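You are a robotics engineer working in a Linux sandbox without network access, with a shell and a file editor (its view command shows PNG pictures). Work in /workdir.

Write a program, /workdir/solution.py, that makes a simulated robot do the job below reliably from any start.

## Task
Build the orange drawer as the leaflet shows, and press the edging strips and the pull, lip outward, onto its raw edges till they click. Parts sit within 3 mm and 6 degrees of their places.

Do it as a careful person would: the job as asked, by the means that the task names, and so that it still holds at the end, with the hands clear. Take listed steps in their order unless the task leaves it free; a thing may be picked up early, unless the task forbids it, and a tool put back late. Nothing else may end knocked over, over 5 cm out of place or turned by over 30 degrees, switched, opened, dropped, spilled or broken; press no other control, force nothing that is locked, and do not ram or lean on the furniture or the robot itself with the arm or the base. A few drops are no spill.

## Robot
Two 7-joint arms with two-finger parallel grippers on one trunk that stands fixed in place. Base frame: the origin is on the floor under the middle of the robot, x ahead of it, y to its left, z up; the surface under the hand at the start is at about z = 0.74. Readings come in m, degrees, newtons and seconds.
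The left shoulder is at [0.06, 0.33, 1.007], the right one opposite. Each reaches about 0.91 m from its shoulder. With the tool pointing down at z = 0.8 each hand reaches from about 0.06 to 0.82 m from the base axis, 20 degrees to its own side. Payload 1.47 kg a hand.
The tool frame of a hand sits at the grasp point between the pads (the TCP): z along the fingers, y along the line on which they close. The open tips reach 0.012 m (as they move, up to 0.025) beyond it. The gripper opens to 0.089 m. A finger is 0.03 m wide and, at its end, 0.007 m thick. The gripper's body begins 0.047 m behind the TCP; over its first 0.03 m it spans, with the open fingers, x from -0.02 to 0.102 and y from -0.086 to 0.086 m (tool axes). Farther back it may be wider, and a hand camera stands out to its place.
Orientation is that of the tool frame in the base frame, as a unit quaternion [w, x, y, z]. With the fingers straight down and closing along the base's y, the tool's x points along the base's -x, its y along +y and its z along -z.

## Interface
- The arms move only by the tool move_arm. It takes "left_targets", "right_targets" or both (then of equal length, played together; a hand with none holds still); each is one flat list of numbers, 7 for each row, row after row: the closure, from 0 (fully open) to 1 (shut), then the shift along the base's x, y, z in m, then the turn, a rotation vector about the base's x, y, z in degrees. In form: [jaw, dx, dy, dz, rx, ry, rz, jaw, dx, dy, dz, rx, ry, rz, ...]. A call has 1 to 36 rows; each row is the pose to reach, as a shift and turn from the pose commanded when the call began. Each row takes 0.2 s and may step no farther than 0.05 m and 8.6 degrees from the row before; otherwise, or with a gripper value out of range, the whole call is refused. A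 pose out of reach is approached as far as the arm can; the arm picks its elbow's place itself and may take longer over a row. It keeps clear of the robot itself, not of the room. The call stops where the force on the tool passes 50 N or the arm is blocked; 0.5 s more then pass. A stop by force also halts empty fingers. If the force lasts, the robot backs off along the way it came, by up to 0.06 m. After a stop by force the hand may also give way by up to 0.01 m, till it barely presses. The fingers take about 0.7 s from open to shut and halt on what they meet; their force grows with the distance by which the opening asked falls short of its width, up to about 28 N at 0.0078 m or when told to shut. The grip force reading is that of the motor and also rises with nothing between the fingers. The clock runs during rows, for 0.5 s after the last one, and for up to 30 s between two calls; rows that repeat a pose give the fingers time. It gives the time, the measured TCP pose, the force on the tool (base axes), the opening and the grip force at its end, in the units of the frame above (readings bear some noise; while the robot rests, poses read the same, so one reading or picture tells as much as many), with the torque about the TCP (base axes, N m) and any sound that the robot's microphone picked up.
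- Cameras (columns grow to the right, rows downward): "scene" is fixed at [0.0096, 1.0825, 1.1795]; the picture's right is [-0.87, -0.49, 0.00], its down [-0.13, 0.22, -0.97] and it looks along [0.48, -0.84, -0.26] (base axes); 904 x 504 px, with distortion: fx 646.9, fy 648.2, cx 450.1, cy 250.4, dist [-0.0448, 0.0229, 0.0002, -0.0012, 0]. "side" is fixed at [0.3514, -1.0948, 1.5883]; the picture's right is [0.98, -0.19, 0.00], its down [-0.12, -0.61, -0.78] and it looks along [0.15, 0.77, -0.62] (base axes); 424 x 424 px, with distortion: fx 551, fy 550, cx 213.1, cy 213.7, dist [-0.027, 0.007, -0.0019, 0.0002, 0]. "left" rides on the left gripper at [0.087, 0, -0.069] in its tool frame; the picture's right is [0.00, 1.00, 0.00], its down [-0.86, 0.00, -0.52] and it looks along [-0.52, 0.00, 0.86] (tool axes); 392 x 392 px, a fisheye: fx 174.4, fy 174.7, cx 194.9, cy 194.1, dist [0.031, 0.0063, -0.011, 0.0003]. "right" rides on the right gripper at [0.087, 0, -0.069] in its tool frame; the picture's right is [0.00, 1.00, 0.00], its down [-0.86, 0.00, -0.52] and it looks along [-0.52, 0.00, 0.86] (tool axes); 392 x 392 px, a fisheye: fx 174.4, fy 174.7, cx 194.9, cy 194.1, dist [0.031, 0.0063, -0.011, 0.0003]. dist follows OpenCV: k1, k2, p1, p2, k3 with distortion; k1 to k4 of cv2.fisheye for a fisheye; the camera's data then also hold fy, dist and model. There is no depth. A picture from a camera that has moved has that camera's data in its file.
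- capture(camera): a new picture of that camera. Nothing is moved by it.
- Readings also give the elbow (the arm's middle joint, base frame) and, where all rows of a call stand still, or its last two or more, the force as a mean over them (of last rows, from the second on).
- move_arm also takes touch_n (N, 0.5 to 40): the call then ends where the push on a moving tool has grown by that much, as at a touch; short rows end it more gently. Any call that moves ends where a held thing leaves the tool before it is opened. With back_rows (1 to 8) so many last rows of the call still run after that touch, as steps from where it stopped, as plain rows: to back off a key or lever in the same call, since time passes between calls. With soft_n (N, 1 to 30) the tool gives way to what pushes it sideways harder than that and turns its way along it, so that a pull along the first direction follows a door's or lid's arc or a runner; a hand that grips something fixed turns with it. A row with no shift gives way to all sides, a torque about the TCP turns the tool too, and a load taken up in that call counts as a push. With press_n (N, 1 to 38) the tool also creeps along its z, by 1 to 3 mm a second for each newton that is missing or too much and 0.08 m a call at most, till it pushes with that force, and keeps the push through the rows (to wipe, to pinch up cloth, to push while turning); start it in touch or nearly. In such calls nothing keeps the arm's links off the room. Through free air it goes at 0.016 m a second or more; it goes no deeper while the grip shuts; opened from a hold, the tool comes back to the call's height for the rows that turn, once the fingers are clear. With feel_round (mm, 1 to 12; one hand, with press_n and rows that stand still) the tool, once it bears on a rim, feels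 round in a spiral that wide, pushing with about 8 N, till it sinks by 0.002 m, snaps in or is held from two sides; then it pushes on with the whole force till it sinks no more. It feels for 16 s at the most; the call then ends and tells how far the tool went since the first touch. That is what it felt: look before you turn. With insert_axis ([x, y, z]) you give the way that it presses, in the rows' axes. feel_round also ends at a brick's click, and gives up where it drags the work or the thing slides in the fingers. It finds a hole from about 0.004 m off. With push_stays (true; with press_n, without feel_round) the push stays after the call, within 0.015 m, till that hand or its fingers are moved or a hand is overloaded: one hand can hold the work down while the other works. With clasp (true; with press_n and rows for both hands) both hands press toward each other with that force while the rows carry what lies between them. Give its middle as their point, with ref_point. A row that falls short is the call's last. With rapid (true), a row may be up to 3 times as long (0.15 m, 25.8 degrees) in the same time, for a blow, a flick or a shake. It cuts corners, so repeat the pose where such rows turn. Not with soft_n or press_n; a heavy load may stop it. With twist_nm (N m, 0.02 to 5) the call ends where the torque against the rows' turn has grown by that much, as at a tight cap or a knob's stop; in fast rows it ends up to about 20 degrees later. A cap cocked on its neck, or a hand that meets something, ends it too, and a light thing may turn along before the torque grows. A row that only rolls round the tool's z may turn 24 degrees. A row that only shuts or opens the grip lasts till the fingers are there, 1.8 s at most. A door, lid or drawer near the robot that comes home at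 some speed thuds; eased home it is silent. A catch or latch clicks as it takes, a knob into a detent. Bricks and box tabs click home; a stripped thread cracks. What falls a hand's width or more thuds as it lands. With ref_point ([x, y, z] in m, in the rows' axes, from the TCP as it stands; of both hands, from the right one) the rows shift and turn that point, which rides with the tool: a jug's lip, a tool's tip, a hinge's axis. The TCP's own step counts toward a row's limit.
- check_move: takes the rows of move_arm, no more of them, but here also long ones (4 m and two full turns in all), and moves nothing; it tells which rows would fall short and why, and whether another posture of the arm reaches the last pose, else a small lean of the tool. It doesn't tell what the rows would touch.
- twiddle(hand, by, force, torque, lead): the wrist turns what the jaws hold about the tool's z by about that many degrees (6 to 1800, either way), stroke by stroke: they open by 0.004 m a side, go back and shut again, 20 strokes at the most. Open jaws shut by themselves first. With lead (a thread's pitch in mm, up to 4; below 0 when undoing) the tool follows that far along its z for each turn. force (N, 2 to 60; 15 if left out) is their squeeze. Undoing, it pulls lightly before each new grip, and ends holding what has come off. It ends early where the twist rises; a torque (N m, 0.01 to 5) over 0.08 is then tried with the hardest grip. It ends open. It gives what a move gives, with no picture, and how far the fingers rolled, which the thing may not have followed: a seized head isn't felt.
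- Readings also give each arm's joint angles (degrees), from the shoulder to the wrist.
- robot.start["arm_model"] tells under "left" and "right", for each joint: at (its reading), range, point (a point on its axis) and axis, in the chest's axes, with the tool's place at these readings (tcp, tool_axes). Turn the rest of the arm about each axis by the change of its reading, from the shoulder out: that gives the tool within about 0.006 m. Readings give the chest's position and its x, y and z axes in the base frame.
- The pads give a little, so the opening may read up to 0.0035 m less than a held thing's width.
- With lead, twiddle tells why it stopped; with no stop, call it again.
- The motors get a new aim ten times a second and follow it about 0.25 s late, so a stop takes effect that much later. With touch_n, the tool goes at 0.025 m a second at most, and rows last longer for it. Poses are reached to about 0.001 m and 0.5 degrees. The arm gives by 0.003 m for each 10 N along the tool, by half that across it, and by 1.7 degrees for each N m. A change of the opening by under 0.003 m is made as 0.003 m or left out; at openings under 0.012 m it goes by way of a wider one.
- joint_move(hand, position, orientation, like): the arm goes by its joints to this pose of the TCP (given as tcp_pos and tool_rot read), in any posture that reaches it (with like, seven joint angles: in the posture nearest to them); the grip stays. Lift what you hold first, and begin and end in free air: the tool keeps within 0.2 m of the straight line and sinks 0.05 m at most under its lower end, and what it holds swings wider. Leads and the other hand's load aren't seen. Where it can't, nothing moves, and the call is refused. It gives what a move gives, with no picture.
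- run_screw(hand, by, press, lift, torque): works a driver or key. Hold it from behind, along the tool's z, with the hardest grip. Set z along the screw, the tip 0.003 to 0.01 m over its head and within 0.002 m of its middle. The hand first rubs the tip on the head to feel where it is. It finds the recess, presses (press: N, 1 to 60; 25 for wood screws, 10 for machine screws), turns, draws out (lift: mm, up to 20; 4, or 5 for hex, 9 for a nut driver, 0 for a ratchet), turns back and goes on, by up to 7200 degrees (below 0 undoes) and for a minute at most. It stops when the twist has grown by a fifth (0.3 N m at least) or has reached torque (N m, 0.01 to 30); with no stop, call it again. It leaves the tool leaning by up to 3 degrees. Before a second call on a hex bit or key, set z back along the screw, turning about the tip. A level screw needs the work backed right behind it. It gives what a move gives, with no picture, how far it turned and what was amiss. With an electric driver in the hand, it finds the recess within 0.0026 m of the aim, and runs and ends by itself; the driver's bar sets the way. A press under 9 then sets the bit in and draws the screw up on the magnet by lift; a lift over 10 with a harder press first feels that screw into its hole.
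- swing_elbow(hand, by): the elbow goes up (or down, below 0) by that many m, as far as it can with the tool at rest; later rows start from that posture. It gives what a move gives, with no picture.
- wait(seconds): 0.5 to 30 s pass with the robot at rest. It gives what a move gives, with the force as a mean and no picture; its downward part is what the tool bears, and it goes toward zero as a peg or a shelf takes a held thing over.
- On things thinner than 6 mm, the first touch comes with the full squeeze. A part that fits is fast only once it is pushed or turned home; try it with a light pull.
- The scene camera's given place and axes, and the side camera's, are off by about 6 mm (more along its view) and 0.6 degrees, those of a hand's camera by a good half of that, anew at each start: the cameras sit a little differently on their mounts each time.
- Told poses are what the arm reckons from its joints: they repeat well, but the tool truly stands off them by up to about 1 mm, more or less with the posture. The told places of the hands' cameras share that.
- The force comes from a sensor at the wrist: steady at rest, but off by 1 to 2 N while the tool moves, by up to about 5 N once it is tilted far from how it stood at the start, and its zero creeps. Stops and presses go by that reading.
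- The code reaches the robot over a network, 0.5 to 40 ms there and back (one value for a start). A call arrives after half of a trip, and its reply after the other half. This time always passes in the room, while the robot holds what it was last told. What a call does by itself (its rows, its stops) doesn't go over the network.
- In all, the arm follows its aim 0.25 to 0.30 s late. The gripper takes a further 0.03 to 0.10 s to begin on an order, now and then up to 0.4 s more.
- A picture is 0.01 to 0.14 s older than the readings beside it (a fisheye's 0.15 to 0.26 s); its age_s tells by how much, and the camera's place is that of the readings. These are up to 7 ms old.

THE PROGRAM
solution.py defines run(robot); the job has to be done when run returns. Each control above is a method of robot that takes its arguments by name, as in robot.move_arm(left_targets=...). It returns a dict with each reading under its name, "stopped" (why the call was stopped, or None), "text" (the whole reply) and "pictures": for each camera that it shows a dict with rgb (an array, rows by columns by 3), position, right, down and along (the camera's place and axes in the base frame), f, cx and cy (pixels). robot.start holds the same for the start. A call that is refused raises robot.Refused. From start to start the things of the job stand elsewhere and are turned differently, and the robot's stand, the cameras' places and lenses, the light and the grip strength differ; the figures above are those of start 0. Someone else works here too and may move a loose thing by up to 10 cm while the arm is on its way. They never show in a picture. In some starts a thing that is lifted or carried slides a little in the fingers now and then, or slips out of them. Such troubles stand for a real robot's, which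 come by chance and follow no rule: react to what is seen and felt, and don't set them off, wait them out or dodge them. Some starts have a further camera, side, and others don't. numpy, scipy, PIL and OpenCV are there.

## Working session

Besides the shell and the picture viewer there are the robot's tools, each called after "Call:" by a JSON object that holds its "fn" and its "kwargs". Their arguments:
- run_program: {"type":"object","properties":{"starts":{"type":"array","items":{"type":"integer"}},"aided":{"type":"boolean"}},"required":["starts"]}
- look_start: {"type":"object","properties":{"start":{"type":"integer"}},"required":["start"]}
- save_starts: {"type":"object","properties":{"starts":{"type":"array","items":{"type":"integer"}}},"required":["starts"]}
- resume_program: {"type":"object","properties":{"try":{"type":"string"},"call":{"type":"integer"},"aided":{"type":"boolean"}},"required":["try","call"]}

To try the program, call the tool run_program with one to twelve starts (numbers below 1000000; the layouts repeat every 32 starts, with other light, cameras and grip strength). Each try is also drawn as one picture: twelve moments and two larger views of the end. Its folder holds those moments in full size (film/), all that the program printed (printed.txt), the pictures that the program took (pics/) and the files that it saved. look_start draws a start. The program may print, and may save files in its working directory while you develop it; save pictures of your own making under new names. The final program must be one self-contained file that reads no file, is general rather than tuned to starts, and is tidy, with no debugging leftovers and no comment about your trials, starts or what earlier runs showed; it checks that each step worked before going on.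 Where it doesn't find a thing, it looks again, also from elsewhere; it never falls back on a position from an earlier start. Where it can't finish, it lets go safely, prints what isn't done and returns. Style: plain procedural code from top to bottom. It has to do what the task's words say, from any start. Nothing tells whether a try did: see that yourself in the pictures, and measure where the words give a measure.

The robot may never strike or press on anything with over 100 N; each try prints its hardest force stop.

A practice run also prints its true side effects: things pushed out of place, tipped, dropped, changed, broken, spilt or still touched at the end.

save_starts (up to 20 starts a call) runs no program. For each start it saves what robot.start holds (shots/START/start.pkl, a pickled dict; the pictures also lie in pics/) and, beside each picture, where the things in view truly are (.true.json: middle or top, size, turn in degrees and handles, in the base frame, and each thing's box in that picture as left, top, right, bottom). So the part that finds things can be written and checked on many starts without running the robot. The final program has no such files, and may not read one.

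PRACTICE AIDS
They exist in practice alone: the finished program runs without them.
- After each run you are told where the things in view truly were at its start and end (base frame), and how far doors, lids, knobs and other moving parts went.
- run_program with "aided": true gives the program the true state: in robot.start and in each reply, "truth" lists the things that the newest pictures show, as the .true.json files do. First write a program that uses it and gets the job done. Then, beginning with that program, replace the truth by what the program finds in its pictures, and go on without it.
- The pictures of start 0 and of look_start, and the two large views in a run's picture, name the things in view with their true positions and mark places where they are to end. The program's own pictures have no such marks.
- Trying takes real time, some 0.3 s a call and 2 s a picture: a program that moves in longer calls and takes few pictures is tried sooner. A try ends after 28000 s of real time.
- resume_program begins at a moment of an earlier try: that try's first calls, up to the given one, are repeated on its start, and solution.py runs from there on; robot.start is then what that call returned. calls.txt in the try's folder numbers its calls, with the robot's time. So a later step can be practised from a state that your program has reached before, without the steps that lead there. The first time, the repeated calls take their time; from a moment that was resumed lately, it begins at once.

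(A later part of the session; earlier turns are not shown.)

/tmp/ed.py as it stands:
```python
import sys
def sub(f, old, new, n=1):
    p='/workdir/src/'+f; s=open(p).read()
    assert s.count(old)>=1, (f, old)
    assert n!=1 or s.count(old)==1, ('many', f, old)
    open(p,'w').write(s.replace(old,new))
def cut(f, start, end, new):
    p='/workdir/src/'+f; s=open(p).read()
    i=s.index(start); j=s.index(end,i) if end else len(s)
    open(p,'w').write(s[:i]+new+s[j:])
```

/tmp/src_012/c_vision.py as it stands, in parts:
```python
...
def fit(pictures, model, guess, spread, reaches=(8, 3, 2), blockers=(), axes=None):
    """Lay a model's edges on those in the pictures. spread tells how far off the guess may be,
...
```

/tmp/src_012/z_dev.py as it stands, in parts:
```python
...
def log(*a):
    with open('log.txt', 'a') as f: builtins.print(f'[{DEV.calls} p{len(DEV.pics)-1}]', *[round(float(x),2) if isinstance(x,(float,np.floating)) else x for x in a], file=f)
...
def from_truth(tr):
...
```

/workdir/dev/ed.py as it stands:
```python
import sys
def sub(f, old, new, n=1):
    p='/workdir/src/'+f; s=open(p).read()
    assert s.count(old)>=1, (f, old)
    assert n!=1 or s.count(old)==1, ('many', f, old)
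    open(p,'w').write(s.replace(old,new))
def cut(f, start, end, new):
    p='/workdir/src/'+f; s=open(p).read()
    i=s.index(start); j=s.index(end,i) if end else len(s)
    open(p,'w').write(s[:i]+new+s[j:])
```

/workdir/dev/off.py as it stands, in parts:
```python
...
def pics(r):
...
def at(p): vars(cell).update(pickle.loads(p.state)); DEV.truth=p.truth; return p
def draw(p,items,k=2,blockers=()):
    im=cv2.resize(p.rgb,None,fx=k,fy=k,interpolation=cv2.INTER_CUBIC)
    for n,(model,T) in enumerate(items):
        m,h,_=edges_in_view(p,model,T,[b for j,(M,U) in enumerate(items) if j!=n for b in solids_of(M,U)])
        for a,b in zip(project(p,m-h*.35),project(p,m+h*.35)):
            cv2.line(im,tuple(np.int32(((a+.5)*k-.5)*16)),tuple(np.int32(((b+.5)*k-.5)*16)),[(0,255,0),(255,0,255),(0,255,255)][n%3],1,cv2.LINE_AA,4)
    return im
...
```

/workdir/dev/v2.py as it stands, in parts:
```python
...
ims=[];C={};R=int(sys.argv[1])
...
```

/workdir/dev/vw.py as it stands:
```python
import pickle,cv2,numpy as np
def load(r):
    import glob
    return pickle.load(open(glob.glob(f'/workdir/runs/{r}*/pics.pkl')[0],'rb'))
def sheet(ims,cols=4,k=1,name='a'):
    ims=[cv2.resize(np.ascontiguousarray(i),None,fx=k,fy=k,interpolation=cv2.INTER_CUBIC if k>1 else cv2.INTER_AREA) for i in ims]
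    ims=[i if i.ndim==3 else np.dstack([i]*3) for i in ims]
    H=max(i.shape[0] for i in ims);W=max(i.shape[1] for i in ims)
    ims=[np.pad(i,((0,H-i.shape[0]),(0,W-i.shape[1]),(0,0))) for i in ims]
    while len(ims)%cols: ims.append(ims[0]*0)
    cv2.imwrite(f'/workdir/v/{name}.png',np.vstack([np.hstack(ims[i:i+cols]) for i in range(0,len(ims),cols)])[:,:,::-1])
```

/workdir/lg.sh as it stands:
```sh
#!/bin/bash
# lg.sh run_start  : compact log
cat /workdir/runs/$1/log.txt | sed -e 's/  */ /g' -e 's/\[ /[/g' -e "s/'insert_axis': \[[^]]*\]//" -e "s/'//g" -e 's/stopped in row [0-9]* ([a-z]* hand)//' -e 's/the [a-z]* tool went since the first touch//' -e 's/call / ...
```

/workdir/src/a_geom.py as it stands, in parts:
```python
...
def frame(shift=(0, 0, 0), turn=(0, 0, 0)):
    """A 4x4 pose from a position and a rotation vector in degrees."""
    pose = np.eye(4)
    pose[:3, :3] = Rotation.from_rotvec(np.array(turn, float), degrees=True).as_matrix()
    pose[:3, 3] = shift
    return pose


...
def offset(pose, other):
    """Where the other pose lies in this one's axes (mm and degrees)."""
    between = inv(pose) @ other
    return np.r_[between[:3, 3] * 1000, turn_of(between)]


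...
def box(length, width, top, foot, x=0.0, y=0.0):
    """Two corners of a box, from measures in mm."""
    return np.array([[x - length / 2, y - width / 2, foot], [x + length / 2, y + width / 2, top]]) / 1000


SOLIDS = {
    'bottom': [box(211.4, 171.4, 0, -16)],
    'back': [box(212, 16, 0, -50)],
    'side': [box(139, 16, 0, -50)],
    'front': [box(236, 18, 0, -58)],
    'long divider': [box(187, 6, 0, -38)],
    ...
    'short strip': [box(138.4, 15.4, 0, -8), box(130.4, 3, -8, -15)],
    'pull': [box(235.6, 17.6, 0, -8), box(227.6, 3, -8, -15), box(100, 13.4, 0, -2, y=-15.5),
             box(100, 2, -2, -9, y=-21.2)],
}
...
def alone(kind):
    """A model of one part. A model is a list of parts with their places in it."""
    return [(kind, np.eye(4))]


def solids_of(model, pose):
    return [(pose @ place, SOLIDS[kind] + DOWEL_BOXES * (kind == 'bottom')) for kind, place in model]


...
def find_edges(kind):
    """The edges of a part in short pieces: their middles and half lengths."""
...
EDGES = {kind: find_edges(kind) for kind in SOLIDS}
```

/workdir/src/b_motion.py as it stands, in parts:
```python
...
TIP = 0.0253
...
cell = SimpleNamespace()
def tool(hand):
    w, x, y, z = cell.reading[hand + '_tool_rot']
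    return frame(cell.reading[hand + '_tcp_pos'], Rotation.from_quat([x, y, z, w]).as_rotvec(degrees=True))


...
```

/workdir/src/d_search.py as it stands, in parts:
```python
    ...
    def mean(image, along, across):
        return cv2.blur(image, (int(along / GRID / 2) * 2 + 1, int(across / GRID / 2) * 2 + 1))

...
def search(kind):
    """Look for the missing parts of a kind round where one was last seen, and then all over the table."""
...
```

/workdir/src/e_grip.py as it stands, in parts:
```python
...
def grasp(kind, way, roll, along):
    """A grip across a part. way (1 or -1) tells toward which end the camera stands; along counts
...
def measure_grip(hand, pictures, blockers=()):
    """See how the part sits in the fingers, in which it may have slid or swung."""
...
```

```bash
cd /workdir && cat > ent.sh <<'EOF'
#!/bin/bash
# entries per part
for d in /workdir/runs/$1_*; do b=$(basename $d); echo -n "${b#*_start}:"; /workdir/lg.sh $b | awk '/ pick /{k=$5; if(k=="long"||k=="short") k=substr($5,1,1) substr($6,1,1); else k=substr(k,1,2); printf " %s", k} / entry /{ if ($4=="False") printf "/%d", $5} / felt /{printf ">%d", $4} / pushed /{ if ($4>2.5) printf "!%d",$4} /TROUBLE/{printf "T"}'; echo; done
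EOF
chmod +x ent.sh; ./ent.sh 013
```

```text
19: si ba/7 si/9>0 si/9>0 fr/9>0 ldT ld ld sd/35>0/46>0/34>0 sd/16>0/47>0/49>0/51>31/31>27/27>19/20>8!8T sdT sdT sdT sdT sdT
24: ba/9>0 si si/9>0 fr/12>0 ld/47>0 ld/45>24!24T ldT ldT ldT ld sd/37>1/34T sd/16>0 sd/17>0 sd/34>0 ls/2!2 ss/11>2 ss/10>1 pu
26: ss ba/8>0 si si/9>0 fr ld ld sd/16 sd/17>0 sd/17>0 ls ss/4>3!3 ss!3 puT puT puT pu
3: ba/8!7 si/8>0 si/8>0 fr/9>0 ld/48>0 ld sd/16 sd/16!14 sd ls/2 ss/4!3 ss/11>6/6>3!3 pu
31: ss ba si/9>0 si fr/9>0 ld ld sd/34>0 sd/35>0 sd/48>0 ls/5>2!2 ss/11>6/6>2 ss/11>5/5>1 pu
32: ba/9>1 siT si/9>0T siT siT siT siT
36: ba si/8>0 si/8!6 fr/9>0 ld ld/47>0 sd/35>0 sd/48>15!14 sd ls/2 ssT ss/4>3!2 ss/10>6/6>3!3 pu
39: baT baT baT baT baT baT
42:T ba/7 si si/9>0 fr/11>0 ld/48>0 ld sd/15 sd/47>18/19>18/18>18/19>18/18>19/18>18/18>18/18>18/18>19/19>19/19>19/19>18/18>18/18>18/18>18/18>18/19>18/49>18/18>18/18>18/18>18/19>18/18>18/18>14!14 sd/47>0 ls!2TTTTTT
43: si ba/7 si/8!8 si/8>0 fr ld ld sd/36>0 sd/48>36/36>0 sd/48>1 ls/2 ss!2 ss/6>0 pu
47: ba si/9>0 si/8 fr/8>0 ld/47>0 ld sd/36>1/18>2!2 sd/18>1 sd!6 ls/6>3!3 ss ss/6>2 pu
60: ba si si fr/8>0 ld/49T ldT ldT ldT ldT ldT
```

```bash
cd /workdir && cat > dev/e1.py <<'EOF'
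import re,glob,sys,numpy as np
np.set_printoptions(precision=1,suppress=True,linewidth=200)
for want in sys.argv[2:]:
  print(want)
  for d in sorted(glob.glob(f'/workdir/runs/{sys.argv[1]}_*')):
    out='';kind=None;n=0
    for l in open(d+'/log.txt'):
        m=re.search(r'pick (\w+) ([a-z ]+) 0',l)
        if m: kind=m[2];n=0; out+='\n   ' if kind==want else ''
        if kind!=want or n>3: continue
        v=lambda: np.array(re.findall(r'\[([^\[\]]*)\]',l)[-1].split(),float)
        if ' held ' in l and 'call' not in l: h=v(); out+=' h(%.1f %.1f)'%(h[2],h[4]) if abs(h[4])>0.5 or abs(h[2])>1 else ''
        if ' entry ' in l: n+=1; out+=' E%s%.0f(%.1f %.1f)'%(l.split()[3][0],float(l.split()[4]),*v()[:2])
        if ' felt ' in l: out+=' F%.0f(%.1f %.1f %.1f)'%(float(l.split()[3]),*v())
    print(d.split('start')[1],out[4:])
EOF
python3 dev/e1.py 013 'long divider' 'short divider' | grep -v '^ *$'
```

```text
long divider
19 
    ET43(-0.8 -0.1)
    ET42(0.2 0.2)
24  h(0.9 -0.8) EF48(1.3 -0.1) F-1(-0.5 -0.4 0.0)
    h(2.6 -1.6) EF46(2.2 -0.1) h(-0.8 16.0) F25(-9.8 -0.1 0.1)
    ET43(-0.3 -0.2)
26  ET43(0.5 -0.1)
    ET43(-0.6 0.5)
3  EF49(0.8 -0.6) h(0.9 1.6) F-1(-1.6 -0.3 0.1)
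    ET43(0.3 0.2)
31  h(0.5 -0.5) ET43(0.2 0.3)
    ET42(0.7 -0.0)
32 
36  ET42(0.0 0.0)
    h(-2.5 0.2) EF48(0.5 -0.2) F-0(-0.4 -0.6 -0.1)
39 
42  h(-2.6 0.2) EF48(-0.0 0.1) F-0(-0.5 0.1 -0.3)
    h(1.6 -1.0) h(9.6 -2.1) ET43(0.5 0.4)
43  h(-1.1 -1.7) h(0.9 -0.8) ET42(1.8 0.5)
    h(-0.3 0.6) ET43(0.3 0.7)
47  EF47(0.2 0.2) h(-0.5 1.6) F-1(-1.0 0.4 0.1)
    ET43(-0.3 -0.1)
60  EF50(0.5 0.1)
short divider
19  h(-0.3 -0.6) EF36(0.2 -0.0) h(-0.3 -1.8) F0(5.1 -0.8 0.8) h(0.3 1.9) EF47(0.5 -0.1) h(-0.6 -1.6) F0(5.4 -0.3 0.8) h(0.6 1.6) EF34(0.5 -0.0) F-1(-0.1 -0.4 0.8)
    EF17(0.2 -0.0) h(-0.6 -1.8) F0(5.5 0.5 0.2) h(0.4 1.7) EF47(0.8 -0.3) h(-0.7 -1.5) F1(6.8 -0.8 0.5) h(-1.0 -2.1) h(0.7 4.0) EF50(-0.0 -0.1) h(-0.5 -1.5) F1(6.5 -0.7 1.1) h(-1.0 -4.3) EF52(5.6 0.2)
24  EF37(0.5 0.5) h(-0.5 -0.9) F2(6.6 0.4 0.0) h(-1.6 -4.9) EF35(3.9 -0.1) h(5.3 -6.0)
    EF17(-0.1 0.0) F0(-0.2 0.4 -0.1)
    h(-0.2 0.6) EF17(0.6 0.1) F-0(0.2 0.6 -0.1)
    EF35(-0.1 -0.0) F0(0.1 0.3 0.2)
26  EF16(0.3 0.2)
    EF17(-0.4 -0.4) F0(0.4 -0.9 0.1)
    EF17(-0.1 -0.8) F0(0.8 0.1 0.2)
3  h(-1.3 -0.3) EF16(-0.3 0.1)
    h(-1.3 0.2) EF16(-0.0 -0.4)
    ET14(-0.2 0.0)
31  EF34(0.1 -1.0) F-0(0.2 0.4 -0.3)
    EF35(0.5 0.9) F-1(0.4 0.1 0.6)
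    EF49(0.8 -0.2) h(0.3 -0.6) F-1(-0.0 -0.8 -0.7)
32 
36  h(5.1 -0.0) EF36(0.1 0.3) F0(0.2 -0.8 0.0)
    h(-1.5 0.0) EF49(0.4 -0.1) h(-0.1 3.8) F15(-2.6 0.1 0.9)
    h(0.1 -0.6) h(2.0 0.7) ET14(-0.2 -0.1)
39 
42  h(1.2 -0.4) EF16(0.3 0.2)
    h(1.4 -0.3) EF47(-0.2 -0.2) h(-0.1 3.6) F18(-7.1 -0.3 0.5) h(0.2 -5.5) EF19(0.4 -0.3) F18(-0.4 0.8 0.3) EF18(-0.1 -0.3) F19(-0.3 0.2 0.3) EF19(-0.2 -0.3)
    h(-3.4 0.6) EF48(0.1 0.2) F-0(0.3 -0.4 -0.1)
43  h(1.5 0.3) EF37(0.6 0.2) F0(-0.7 0.9 0.0)
    h(-2.4 0.3) EF48(0.3 -0.1) F37(0.7 -0.2 0.6) EF36(0.7 -0.3) F1(0.2 0.2 0.7)
    h(-2.9 0.7) h(-1.1 -0.2) EF49(0.5 0.2) F1(0.4 -0.6 -0.1)
47  h(-1.5 0.4) h(-0.9 -0.5) EF37(-0.2 0.1) F2(-4.8 -0.3 -0.1) EF18(0.4 0.4) F3(1.2 0.2 -0.0)
    h(-1.2 -0.3) EF18(0.5 -0.1) F2(0.8 0.1 -0.6)
    h(4.7 -0.5) ET14(0.9 -0.5)
60 
```

```bash
cd /workdir && ./lg.sh 013_start26 | sed -n '/examined pull/,$p' | grep -E 'held|drawer|entry|pushed|examined|gripped|snap|TROUBLE|found' | cut -c1-140; cat > dev/t2.py <<'EOF'
from off import *
P=pics(sys.argv[1]); kind=sys.argv[2]; last=None
for i,p in enumerate(P):
    T=from_truth(p.truth); b=[t for t in T if t.kind=='bottom']
    if not b: continue
    s=' '.join(str(offset(b[0].pose,t.pose)[[0,1,2,5]].round(1))+str(t.tilt) for t in T if t.kind==kind and np.linalg.norm((t.pose-b[0].pose)[:3,3])<.15)
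    if s and s!=last: print(i,s,b[0].tilt); last=s
EOF
cd dev; python3 t2.py 013_start26 pull
```

```text
[478 p109] examined pull 0.74 0.72 roll -0.26 margin 69
[483 p110] gripped 30.9 of 31.0 [0.1 1. 1. ] [-0.14, 0.07, -0.03]
[487 p111] held 0.65 0.37 [-6.27 -0.02 3.17 0.02 -0.39 -0.28]
[487 p111] drawer 0.77 [-0.61 -0.69 0.28 -0.09]
[489 p112] held 0.66 0.4 [-0.19 0.01 0.46 0. -0.48 0.04]
[489 p112] drawer 0.78 [-0.39 -0.32 0.36 0.1 ]
[491 p112] entry True 2.13 [0.07 0.08 0.19]
[492 p112] pushed -4.77 False
[496 p113] drawer 0.79 [0.34 0.5 -0.04 0.04]
[521 p113] TROUBLE the pull has not clicked
[528 p116] drawer [472.16 110.18 756.63 0.1 -0.31 75.7 ] [0.24 0.33 0.71 0.71 0.71 0.34 0.26 0.24 0.24 0.21 0.17 0.18]
[539 p121] found pull +21/69/54(545,83,825 r2 m24) -13/55/29(796,74,825 r56 m6) -9/58/35(783,172,829 r-18 m5) -7/54/28(811,202,791 r55 m0) -
[549 p126] examined pull 0.68 0.43 roll -1.96 margin 18
[554 p127] gripped 31.3 of 31.0 [0. 1.5 0.4] [-0.33, 0.03, -0.05]
[557 p128] held 0.66 0.36 [-3.03 -0.08 3.33 0.02 -0.69 -0.41]
[557 p128] drawer 0.79 [-0.95 -0.11 0.87 0.02]
[559 p129] held 0.69 0.39 [-0.6 0.08 0.72 -0.01 -0.3 0.01]
[559 p129] drawer 0.8 [-0.43 -0.61 0.26 -0.05]
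[561 p129] entry True 2.42 [0.46 -0.44 -0.35]
[562 p129] pushed -4.18 False
[566 p130] drawer 0.8 [0.6 0.33 -0.09 0.02]
[591 p130] TROUBLE the pull has not clicked
[598 p133] drawer [472.51 109.69 756.49 0.03 -0.24 75.63] [0.25 0.33 0.71 0.71 0.71 0.34 0.25 0.16 0.15 0.16 0.23 0.23]
[609 p138] found pull +21/68/58(547,85,822 r1 m28) -13/54/27(796,77,824 r55 m5) -9/56/22(785,173,826 r-18 m3) -7/55/28(811,202,791 r55 m2) -
[619 p143] examined pull 0.74 0.63 roll -2.12 margin 34
[624 p144] gripped 31.3 of 31.0 [0. 1.4 1. ] [0.0, -0.06, -0.03]
[627 p145] held 0.64 0.8 [1.35 -0.37 2.01 -0.01 -2.64 -0.1 ]
[627 p145] drawer 0.81 [-0.3 0.42 0.87 0.04]
[629 p146] held 0.67 0.34 [-4.61 0.31 1.43 0. 1.6 -0.25]
[629 p146] drawer 0.81 [-0.48 0.21 0.17 0.06]
[631 p146] entry True 2.01 [0.14 -0.28 -0.09]
[632 p146] pushed -3.49 False
[636 p147] drawer 0.79 [-0.02 -0.61 0.01 0. ]
[661 p147] TROUBLE the pull has not clicked
[668 p150] drawer [472.13 109.78 757.14 0. -0.11 75.68] [0.25 0.34 0.73 0.73 0.73 0.33 0.26 0.16 0.16 0.16 0.23 0.25]
[679 p155] found pull +20/73/57(547,87,823 r1 m29) -12/51/24(803,84,815 r-55 m1) -8/56/30(785,171,827 r-19 m4) -8/57/32(801,209,798 r-15 m8)
[689 p160] examined pull 0.72 0.35 roll -1.89 margin 27
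[694 p161] gripped 31.3 of 31.0 [0.5 1.1 0.5] [-0.19, 0.08, -0.04]
[697 p162] held 0.67 0.37 [-1.99 -0.16 3.16 0.02 -1.17 0.09]
[697 p162] drawer 0.8 [-0.72 -0.03 0.69 -0.06]
[701 p164] held 0.67 0.42 [-0.34 -0.55 0.66 -2.95 0.03 0.01]
[704 p166] held 0.74 0.3 [0.89 0.13 -0.99 0.82 -0.1 -0.02]
[706 p166] gripped 18.0 of 17.6 [-1.1 0. -0.1] [0.02, 0.02, -0.14]
[713 p168] held 0.7 0.61 [2.16 0.15 0.04 -0.31 -0.64 0.14]
[716 p170] held 0.62 0.4 [0.44 -0.01 -0.25 0.44 -0.22 -0. ]
[718 p170] gripped 30.9 of 31.0 [-0.3 0.8 0.9] [0.24, 0.02, -0.06]
[723 p171] held 0.64 0.77 [0.44 -0.17 2.5 0. -1.24 -0. ]
[723 p171] drawer 0.81 [0.02 0.18 0.47 0.11]
[725 p172] held 0.66 0.81 [-0. -0.02 -0.12 -0. -0.02 0.01]
[725 p172] drawer 0.81 [0.15 -0.57 -0.01 -0.09]
[727 p172] entry True 2.08 [-0.63 -0.64 -0.22]
[728 p172] pushed -2.12 False
[732 p173] drawer 0.8 [-0.03 0.25 0.09 -0.04]
[736 p173] left {press_n: 29, } [548.9 89.7 847.4] [-2.5, 3.0, 30.4] [-0.03, 0.23, 0.0] 0.0 heard: snap
[755 p178] drawer [471.72 108.76 756.77 -0.17 -0.01 75.68] [0.21 0.25 0.74 0.74 0.74 0.26 0.22 0.08 0.09 0.09 0.15 0.18]
111 [ -0.3 -78.9 100.5   0. ]0 0
112 [ -6.2 -79.4  91.5  -1. ]0 0
113 [ -6.4 -79.4  66.5   0. ]0 0
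128 [ -0.3 -78.9  99.5   0. ]2 0
129 [ -4.4 -78.9  89.5   0. ]2 0
130 [ -5.4 -79.2  66.5   0. ]0 0
145 [ -1.  -80.1  99.5   0. ]2 0
146 [ -0.3 -78.9  88.5   0. ]3 0
147 [ -3.4 -78.7  66.5   0. ]0 0
162 [ -0.3 -78.9  99.5   0. ]2 0
171 [ -0.2 -78.9  99.5  -1. ]0 0
172 [ -0.3 -78.9  90.5   0. ]1 0
173 [ -0.3 -78.9  68.5   0. ]0 0
174 [ -0.3 -78.9  67.5   0. ]0 0
```

```bash
cd /workdir/dev && cat v1.py v2.py; cat > v3.py <<'EOF'
from off import *
P=pics('013_start26'); ims=[]
for i,j in ((111,111),(111,112)):
    p=P[i]; at(P[j]); part=cell.held['left']
    im=draw(p,[(alone('pull'),p.tool@part.grip)],k=5); ims.append(im[350:1400,750:1250])
ims.append(cv2.resize(P[111].rgb,None,fx=5,fy=5,interpolation=cv2.INTER_CUBIC)[350:1400,750:1250])
cv2.imwrite('../v/a.png',np.hstack(ims)[:,:,::-1])
EOF
python3 v3.py
```

```text
from off import *
# v1.py run:pic[+]  ('+' draws the state noted at the following picture)
ims=[];C={}
for a in sys.argv[2:]:
    r,i=a.split(':'); r=r.replace('_','_start'); P=C[r]=C.get(r) or pics(r); n=i.count('+'); i=int(i.strip('+'))
    at(P[i+n]); p=P[i]; it=state_items(p); o=OTHER[p.hand]
    if cell.held[o]: it.append((alone(cell.held[o].kind),cell.aim[o]@cell.held[o].grip))
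    ims.append(cv2.resize(draw(p,it,3),(int(sys.argv[1]),)*2,interpolation=cv2.INTER_AREA))
sheet(ims,min(len(ims),max(1,1900//int(sys.argv[1]))))
from off import *
# v2.py half-size run:pic[+] : zoom on the held part
ims=[];C={};R=int(sys.argv[1])
for a in sys.argv[2:]:
    r,i=a.split(':'); r=r.replace('_','_start'); P=C[r]=C.get(r) or pics(r); n=i.count('+'); i=int(i.strip('+'))
    at(P[i+n]); p=P[i]; h=[h for h in HANDS if cell.held[h]][0]; part=cell.held[h]
    T=(p.tool if h==p.hand else P[i-1].tool)@part.grip; k=5
    im=draw(p,[(alone(part.kind),T)],k); c=np.clip(project(p,apply(T,[(-.05,0,0),(.05,0,0)])).mean(0),R,392-R)
    ims.append(cv2.resize(cv2.getRectSubPix(im,(R*k,2*R*k),tuple(float(v) for v in c*k)),(316,632),interpolation=cv2.INTER_AREA))
sheet(ims,min(len(ims),6))
```

View /workdir/v/a.png

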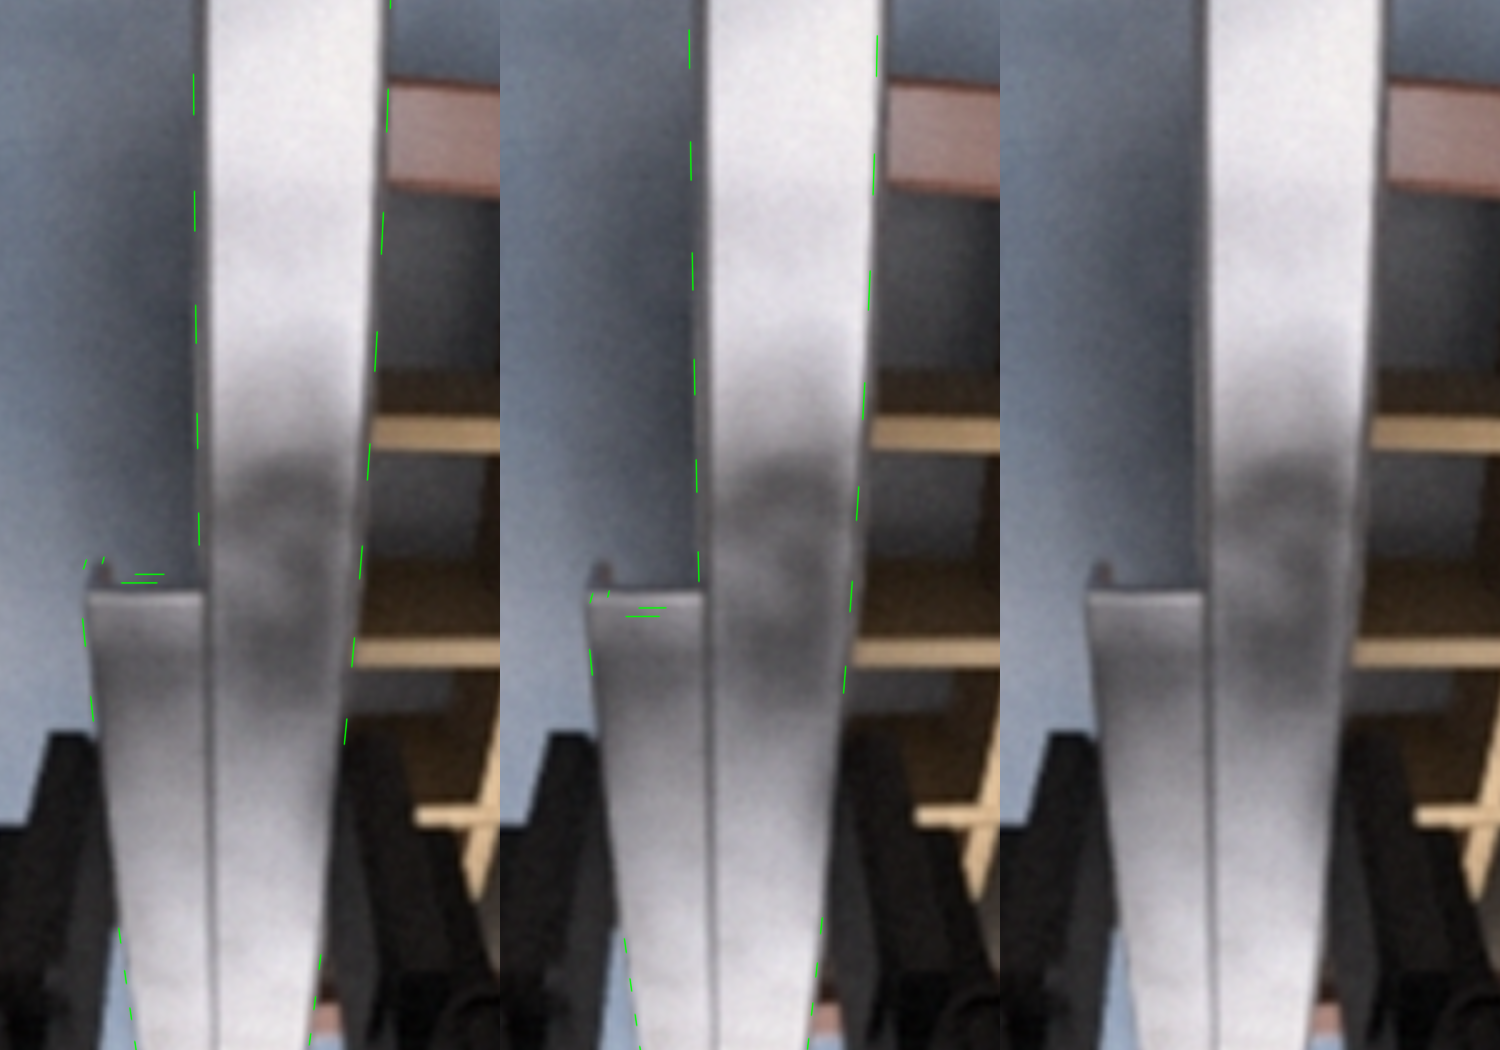

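```bash
cd /workdir/dev && cat > h3.py <<'EOF'
import off
from off import *
# collect first in-hand pictures
D=[]
for r in sorted(glob.glob('../runs/013*')+glob.glob('../runs/012_start[056]')):
    P=pics(r.split('/')[-1]); last=None
    for i,p in enumerate(P):
        at(p); part=cell.held[p.hand]
        if not part or p.tool[2,2]>-.9: last=None; continue
        if last is None: last=part.grip
        elif D[-1][1]!=i-1 or D[-1][4]: continue
        p.rgb=None; D.append((r.split('start')[1],i,p,last,last is not part.grip,part.kind))
pickle.dump(D,open('/tmp/held.pkl','wb'));print(len(D))
EOF
OMP_NUM_THREADS=1 python3 h3.py; cat > h4.py <<'EOF'
import off
from off import *
D=[d for d in pickle.load(open('/tmp/held.pkl','rb')) if d[5]=='pull']
S=SOLIDS['pull']
for W,L,LL in ((17.6,235.6,100),(16.4,234.4,99.4),(15.8,233.8,99),(15.2,233.2,99)):
    SOLIDS['pull']=[box(L,W,0,-8),S[1],box(LL,13.4,0,-2,y=-15.5),box(LL,2,-2,-9,y=-21.2)]
    EDGES['pull']=find_edges('pull'); SOLIDS['pull']=S; R=[]
    for r,i,p,g,second,k in D:
        at(p); axes=p.tool@frame((0,0,TIP-.01)); E=p.tool@g
        s=fit([p],alone(k),E,(2,.7,1,.1,1,.4),(12,3,2),solids_of(cell.built,cell.drawer),axes)
        R.append([s.score,s.ends,*s.change[[0,1,2,4]]])
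    R=np.array(R); print(W,R.mean(0),R.std(0)); print('   ',R[:,2].round(1))
EOF
OMP_NUM_THREADS=1 python3 h4.py
```

```text
344
17.6 [ 0.64  0.72 -0.57  0.23  0.8  -0.  ] [0.07 0.12 1.2  0.39 0.81 0.95]
    [-0.5 -2.4  1.4 -0.6 -0.2 -0.3 -1.8  2.7 -0.7  0.2  0.5  0.5 -1.7 -1.8  0.9  0.4 -1.4 -1.8  0.2 -1.  -1.  -1.1  0.  -1.3  0.1 -3.  -3.1 -1.6 -1.6  0.2  0.2 -0.2 -0.2  0.1  0.1]
16.4 [ 0.69  0.78  0.08  0.17  0.24 -0.19] [0.05 0.07 0.75 0.48 1.08 0.64]
    [ 0.5 -1.   1.  -0.9  0.3  0.2 -0.   1.9  0.4  0.9  0.4  0.4  0.3 -1.2  0.4  1.4 -0.9 -0.9  0.2  0.2  0.1  0.1  0.6 -0.3 -0.3 -1.1 -1.1 -0.6 -0.7  0.   0.1  0.2  0.3  1.2  0.8]
15.8 [ 0.72  0.76  0.44  0.32  0.09 -0.53] [0.06 0.09 0.99 0.34 0.96 0.81]
    [ 0.3 -0.8  0.8 -0.6  1.2  1.5 -0.4  1.6  0.1  0.3  0.8  0.8  0.5  0.   1.   1.1  0.2  0.1  2.2  1.   0.9  1.2  1.9  1.   0.7 -1.4 -1.6 -1.9 -1.9  1.   1.1  0.5  0.6  0.8  0.8]
15.2 [ 0.72  0.74  0.03  0.29 -0.66 -0.37] [0.08 0.14 1.26 0.31 1.06 0.69]
    [ 0.5 -0.7  0.8  0.1  1.4  0.4 -0.3  1.4  0.3  0.5  0.9  0.9 -0.1 -0.1  1.1  1.9 -0.4 -2.3  0.7  0.7  0.9  0.7  1.7  0.2 -1.5 -1.3 -1.6 -1.8 -1.7 -3.  -2.9  0.9  0.9  0.9  0.9]
```

```bash
cd /workdir/dev && python3 - <<'EOF'
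from ed import *
sub('a_geom.py', """[box(235.6, 17.6, 0, -8), box(227.6, 3, -8, -15), box(100, 13.4, 0, -2, y=-15.5),
             box(100, 2, -2, -9, y=-21.2)]""", """[box(234.4, 16.2, 0, -8), box(227.6, 3, -8, -15), box(99.4, 13.4, 0, -2, y=-15.5),
             box(99.4, 2, -2, -9, y=-21.2)]""")
EOF
cat > h5.py <<'EOF'
import off
from off import *
from multiprocessing import Pool
D=pickle.load(open('/tmp/held.pkl','rb'))
if len(sys.argv)>1: D=[d for d in D if any(a in d[5] for a in sys.argv[1:])]
def one(n):
    r,i,p,g,second,k=D[n]
    at(p); part=cell.held[p.hand]; part.grip=g
    if not hasattr(part,'grasp'): part.grasp=grasp(k,1,0,0)
    L=[]; off.log=lambda *a: L.append(a)
    measure_grip(p.hand,[p],solids_of(cell.built,cell.drawer))
    return np.r_[L[0][1],L[0][2],L[0][3][[0,1,2,4,5]]]
R=np.array(Pool(2).map(one,range(len(D))))
for k in SOLIDS:
    I=[n for n,d in enumerate(D) if d[5]==k and d[4]]
    if not I: continue
    I=np.array(I); df=R[I]-R[I-1]
    print(k,len(I),'median',np.median(R[I],0),'mad',1.48*np.median(abs(R[I]-np.median(R[I],0)),0)[2:],'diff',df.std(0)[2:])
    for n,d in zip(I,df):
        if abs(d[2])>1 or abs(d[4])>2 or abs(d[5])>1.2 or abs(R[n,2])>3: print('    ',D[n][:2],R[n-1,[0,1,2,4,5]],R[n,[0,1,2,4,5]])
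EOF
time OMP_NUM_THREADS=1 python3 h5.py
```

```text
back 14 median [ 0.86  0.76 -0.23  0.3  -0.43 -0.25 -0.14] mad [0.56 0.21 0.49 0.53 0.24] diff [0.08 0.03 0.46 0.3  0.02]
side 31 median [ 0.82  0.71 -0.07  0.34 -0.25 -0.16 -0.07] mad [0.76 0.19 0.59 0.24 0.23] diff [0.16 0.03 0.2  1.41 0.04]
     ('0', 51) [ 0.74  0.5   6.99 -0.89 -0.02] [ 0.81  0.69  7.02 -0.89  0.06]
     ('19', 48) [0.84 0.76 0.66 6.84 0.21] [0.83 0.73 0.46 6.39 7.37]
     ('43', 43) [0.85 0.78 0.07 0.42 0.14] [ 0.83  0.7  -0.25 -0.37  3.55]
front 13 median [ 0.87  0.75  0.13  0.3   0.04 -0.09 -0.12] mad [0.99 0.22 1.03 0.88 0.21] diff [0.48 0.08 1.01 2.84 0.08]
     ('0', 112) [ 0.88  0.77  5.27 -0.96 -0.65] [ 0.89  0.77  5.25 -1.02 -0.68]
     ('19', 54) [ 0.84  0.76 -1.44  0.17  0.12] [ 0.82  0.75 -2.41 -1.52  5.02]
     ('24', 46) [ 0.88  0.75 -1.06 -0.96 -1.37] [ 0.89  0.76 -1.73  1.83 -0.4 ]
     ('3', 46) [ 0.87  0.74 -0.91 -0.19  0.06] [ 0.87  0.73  0.21 -0.65 -7.13]
     ('31', 52) [ 0.85  0.74  1.14  0.83 -0.6 ] [ 0.86  0.77  0.47 -0.22  4.62]
     ('42', 51) [0.64 0.87 1.4  0.22 2.5 ] [0.69 0.86 1.33 0.87 4.02]
long divider 26 median [ 0.79  0.63 -0.08  0.32 -0.04 -0.21 -0.08] mad [0.79 0.43 0.77 0.3  0.17] diff [0.67 0.05 0.65 0.45 0.04]
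     ('24', 56) [ 0.75  0.62 -2.05  2.64 -1.62] [0.75 0.73 0.65 0.09 0.12]
     ('43', 61) [ 0.77  0.6   1.04 -0.26  0.63] [ 0.81  0.64 -0.16  0.91 -0.15]
short divider 36 median [ 0.79  0.81 -0.2   0.28 -0.42 -0.12 -0.04] mad [0.58 0.3  1.04 0.38 0.15] diff [0.11 0.07 0.59 0.22 0.07]
     ('6', 97) [ 0.82  0.84 -0.66 -0.37 -0.85] [ 0.81  0.88 -0.85  1.93 -0.03]
long strip 11 median [ 0.74  0.78 -0.64  0.21 -0.62  0.15 -0.05] mad [0.99 0.19 1.06 0.8  0.26] diff [0.97 0.21 1.28 1.59 0.18]
     ('0', 147) [ 0.79  0.78 -2.96  0.07 -1.95] [ 0.76  0.78 -3.04  0.62 -1.54]
     ('24', 171) [ 0.82  0.75 -1.48 -1.4  -0.51] [ 0.74  0.75  0.74  1.05 -4.66]
     ('31', 85) [ 0.74  0.83 -0.21 -0.47  0.29] [ 0.73  0.82 -1.42 -0.73  0.28]
     ('42', 128) [ 0.71  0.8  -0.18 -0.44 -0.24] [ 0.74  0.56 -0.3   1.42  1.65]
     ('43', 94) [ 0.7   0.76 -2.69 -5.03  3.96] [ 0.6   0.76 -0.55 -1.34  1.18]
short strip 20 median [ 0.74  0.81 -0.95  0.3  -0.6   0.61 -0.06] mad [0.87 0.3  0.38 0.42 0.11] diff [2.21 0.4  1.35 1.34 0.35]
     ('6', 119) [ 0.78  0.85 -2.01  1.3   0.1 ] [ 0.72  0.89  7.53 -0.78 -4.84]
     ('3', 97) [ 0.74  0.72 -0.58 -0.02  0.37] [ 0.78  0.79 -1.59 -0.48  1.09]
     ('43', 103) [ 0.6   0.81 -1.56  2.37 -3.44] [ 0.6   0.72  1.78 -3.29 -0.26]
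pull 12 median [ 0.69  0.83 -0.26 -0.07 -0.6   0.01 -0.11] mad [0.89 0.27 0.55 0.61 0.2 ] diff [1.04 0.21 0.62 0.8  0.3 ]
     ('5', 117) [ 0.62  0.84  3.15  2.14 -1.72] [ 0.61  0.85  0.63  0.41 -0.65]
     ('26', 112) [ 0.66  0.7   2.23  0.6  -3.04] [ 0.69  0.84 -0.81 -0.33 -0.34]
real	0m46.252s
user	1m23.728s
sys	0m0.522s
```

```bash
cd /workdir/dev && cat > v3.py <<'EOF'
from off import *
D=pickle.load(open('/tmp/held.pkl','rb')); ims=[]
for r,i,p,g,second,k in D:
    if (r,i) in (('43',94),('43',103),('24',171),('6',119),('24',55),('26',111)):
        at(p); p.rgb=np.ascontiguousarray(cv2.imread(p.file)[:,:,::-1])
        im=draw(p,[(alone(k),p.tool@g)],k=5); ims.append(im[250:1150,830:1130])
cv2.imwrite('../v/a.png',np.hstack(ims)[:,:,::-1])
EOF
python3 v3.py
```

```text
(no output)
```

View /workdir/v/a.png

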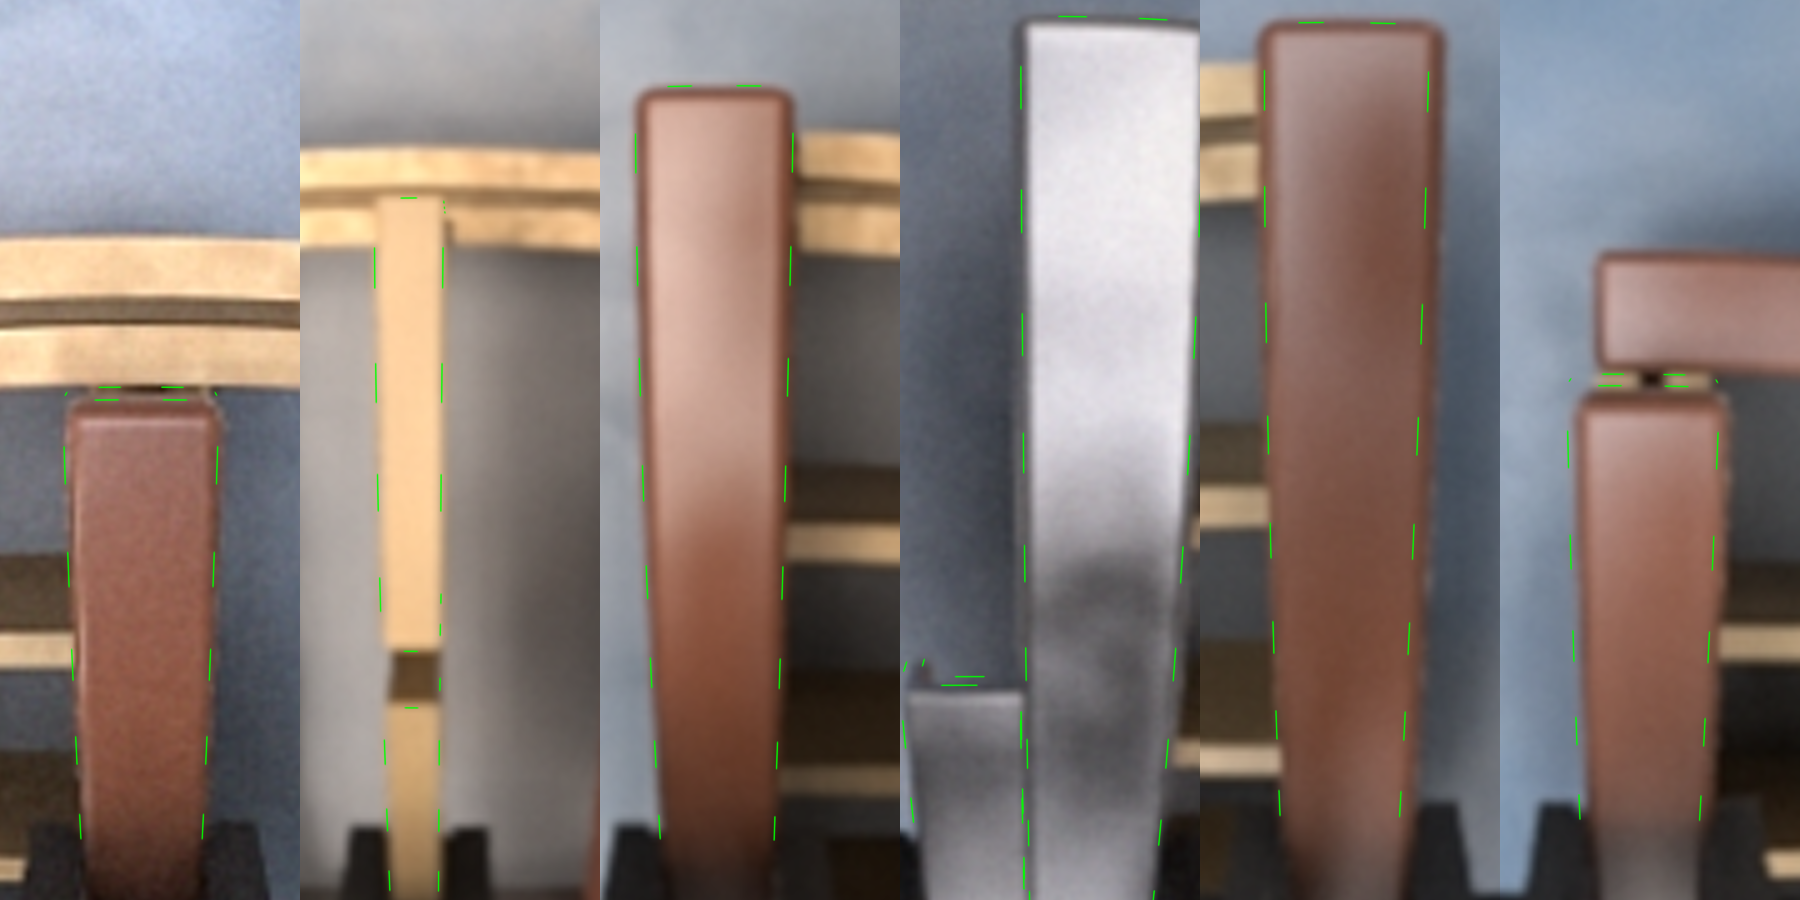

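```bash
cd /workdir && for s in 60 24 32; do echo "== $s"; ./lg.sh 013_start$s | sed -n '/TROUBLE/,$p' | grep -E 'found|examined|pick|TROUBLE|gripped|put down' | head -14| cut -c1-135; done; ./lg.sh 013_start60 | grep -B4 -m1 TROUBLE | cut -c1-200; cd dev; python3 t2.py 013_start60 'long divider'
```

```text
== 60
[194 p49] TROUBLE the long divider slipped out of the fingers
[212 p57] found long divider -23/68/30(541,16,755 r-179 m1) -22/58/39(511,11,842 r19 m5) -21/64/48(798,65,827 r-38 m2) -20/31/14(671,-2
[243 p62] examined long divider 0.51 0.43 roll 152.91 margin 6
[245 p63] pick right long divider 0.46 0.47 [2.09 -5.35 0.27 -0.09 -0.03 -0.68] roll 180 along -75.0 cost -0.37
[248 p63] gripped 0.0 of 6.0 [0. -0.2 0.5] [0.03, 0.03, -0.02]
[250 p63] TROUBLE the fingers did not get round the long divider
[267 p71] found long divider -32/35/19(901,98,836 r1 m5) -29/64/40(567,79,775 r-0 m5) -15/0/0(356,71,838 r0 m0) +15/50/32(565,99,796 r1
[278 p76] examined long divider 0.32 0.27 roll 170.02 margin 4
[280 p77] pick right long divider 0.56 0.11 [0.05 0.93 -0.43 0.04 0.01 -0.29] roll -180 along -75.0 cost -0.78
[280 p77] TROUBLE the long divider is no longer where it was seen
[297 p85] found long divider -28/58/44(831,24,786 r146 m6) -20/49/35(569,103,819 r4 m10) -19/47/17(533,-20,813 r-4 m3) +19/69/47(828,13
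[307 p90] examined long divider 0.45 0.56 roll 144.97 margin 4
[309 p91] pick left long divider 0.14 0.16 [1.75 -6.05 0.31 -0.01 0.04 1.17] roll 180 along 75.0 cost 1.12
[309 p91] TROUBLE the long divider is no longer where it was seen
== 24
[247 p58] TROUBLE the long divider does not sit in its place
[263 p66] found long divider -21/57/44(834,38,798 r144 m9) -21/56/38(557,-89,798 r178 m1) -20/31/12(606,5,780 r-90 m10) -19/32/10(603,1
[293 p71] examined long divider 0.24 0.19 roll 3.65 margin 0
[295 p72] pick right long divider 0.01 0.0 [1.44 -4.54 -0.06 -0. -0.01 0.44] roll 0 along -18.0 cost 3.44
[295 p72] TROUBLE the long divider is no longer where it was seen
[312 p80] found long divider -35/47/20(601,24,810 r-89 m6) -32/44/17(606,29,816 r89 m2) -24/53/44(570,22,760 r-91 m0) -23/54/25(567,44,
[323 p85] examined long divider 0.42 0.21 roll 176.01 margin 15
[325 p86] pick right long divider 0.38 0.34 [-0.55 -2.29 0.02 0.01 -0.02 -0.39] roll -180 along 75.0 cost 10.26
[325 p86] TROUBLE the long divider is no longer where it was seen
[342 p94] found long divider -30/35/35(672,-246,852 r0 m4) -21/29/17(610,13,804 r-95 m5) -20/33/47(671,-256,836 r91 m3) -20/36/16(602,1
[367 p106] found long divider -23/35/15(599,12,780 r-85 m13) -22/39/23(479,-32,831 r-1 m0) +21/49/30(477,-29,800 r-180 m5) -20/49/30(55
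[377 p111] examined long divider 0.31 0.18 roll 35.22 margin 1
[379 p112] pick right long divider 0.44 0.55 [-1.36 -3.34 0.09 -0.02 -0.06 0.21] roll 0 along 0 cost 1.14
[382 p112] gripped 0.0 of 6.0 [0.8 0. -1. ] [-0.02, 0.19, -0.03]
== 32
[129 p38] TROUBLE the side does not sit in its place
[146 p46] found side -32/48/42(599,156,809 r43 m1) +30/71/36(427,-78,806 r0 m6) -19/0/0(227,-126,814 r0 m0) -18/68/48(702,-284,807 r-13
[157 p51] examined side 0.79 0.41 roll 0.09 margin 23
[159 p52] pick left side 0.78 0.41 [0.81 -0.35 0.07 0.01 -0.07 0.11] roll 0 along 0 cost -0.78
[162 p52] gripped 15.9 of 16.0 [-0.5 -0.1 -0.2] [0.04, -0.02, -0.01]
[189 p56] TROUBLE the side does not sit in its place
[206 p64] found side +42/54/55(596,160,804 r-42 m4) -32/71/33(424,-74,805 r1 m9) -21/69/31(665,-283,788 r149 m1) -21/57/23(626,-306,798
[217 p69] examined side 0.22 0.16 roll 127.52 margin 11
[219 p70] pick left side 0.09 0.09 [2.04 -6.53 -0.01 0.01 -0.01 -2.17] roll 90 along 54.5 cost 3.48
[219 p70] TROUBLE the side is no longer where it was seen
[237 p78] found side +35/52/56(500,36,863 r3 m1) -20/43/20(767,246,863 r-4 m2) -17/19/28(872,27,773 r91 m2) -16/40/9(515,20,818 r6 m8) 
[247 p83] examined side 0.32 0.14 roll 143.18 margin 11
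[249 p84] pick left side 0.36 0.22 [-0.85 1.77 0.26 -0.06 0.07 0.34] roll -180 along 54.5 cost 1.42
[249 p84] TROUBLE the side is no longer where it was seen
[191 p49] drawer 0.94 [0.15 -0.15 -0.33 0.07]
[193 p49] right {touch_n: 3} [542.4 -1.7 851.3] [-0.1, -0.2, 0.2] [0.0, -0.02, -0.01] 5.6 : TOUCH
[193 p49] entry False 49.64 [0.5 0.06 0.15]
[194 p49] right {press_n: 8, feel_round: 2, } [543.6 0.8 818.4] [-0.5, 1.8, 6.7] [-0.07, 0.04, -0.02] 0.0 : [0.0004, 0.002, 0.0]
[194 p49] TROUBLE the long divider slipped out of the fingers
48 [ -2.3  20.1 121.  179. ]1 0
49 [  -1.2   24.1   99.  -180. ]1 0
50 [   0.8   23.    38.  -180. ]0 0
```

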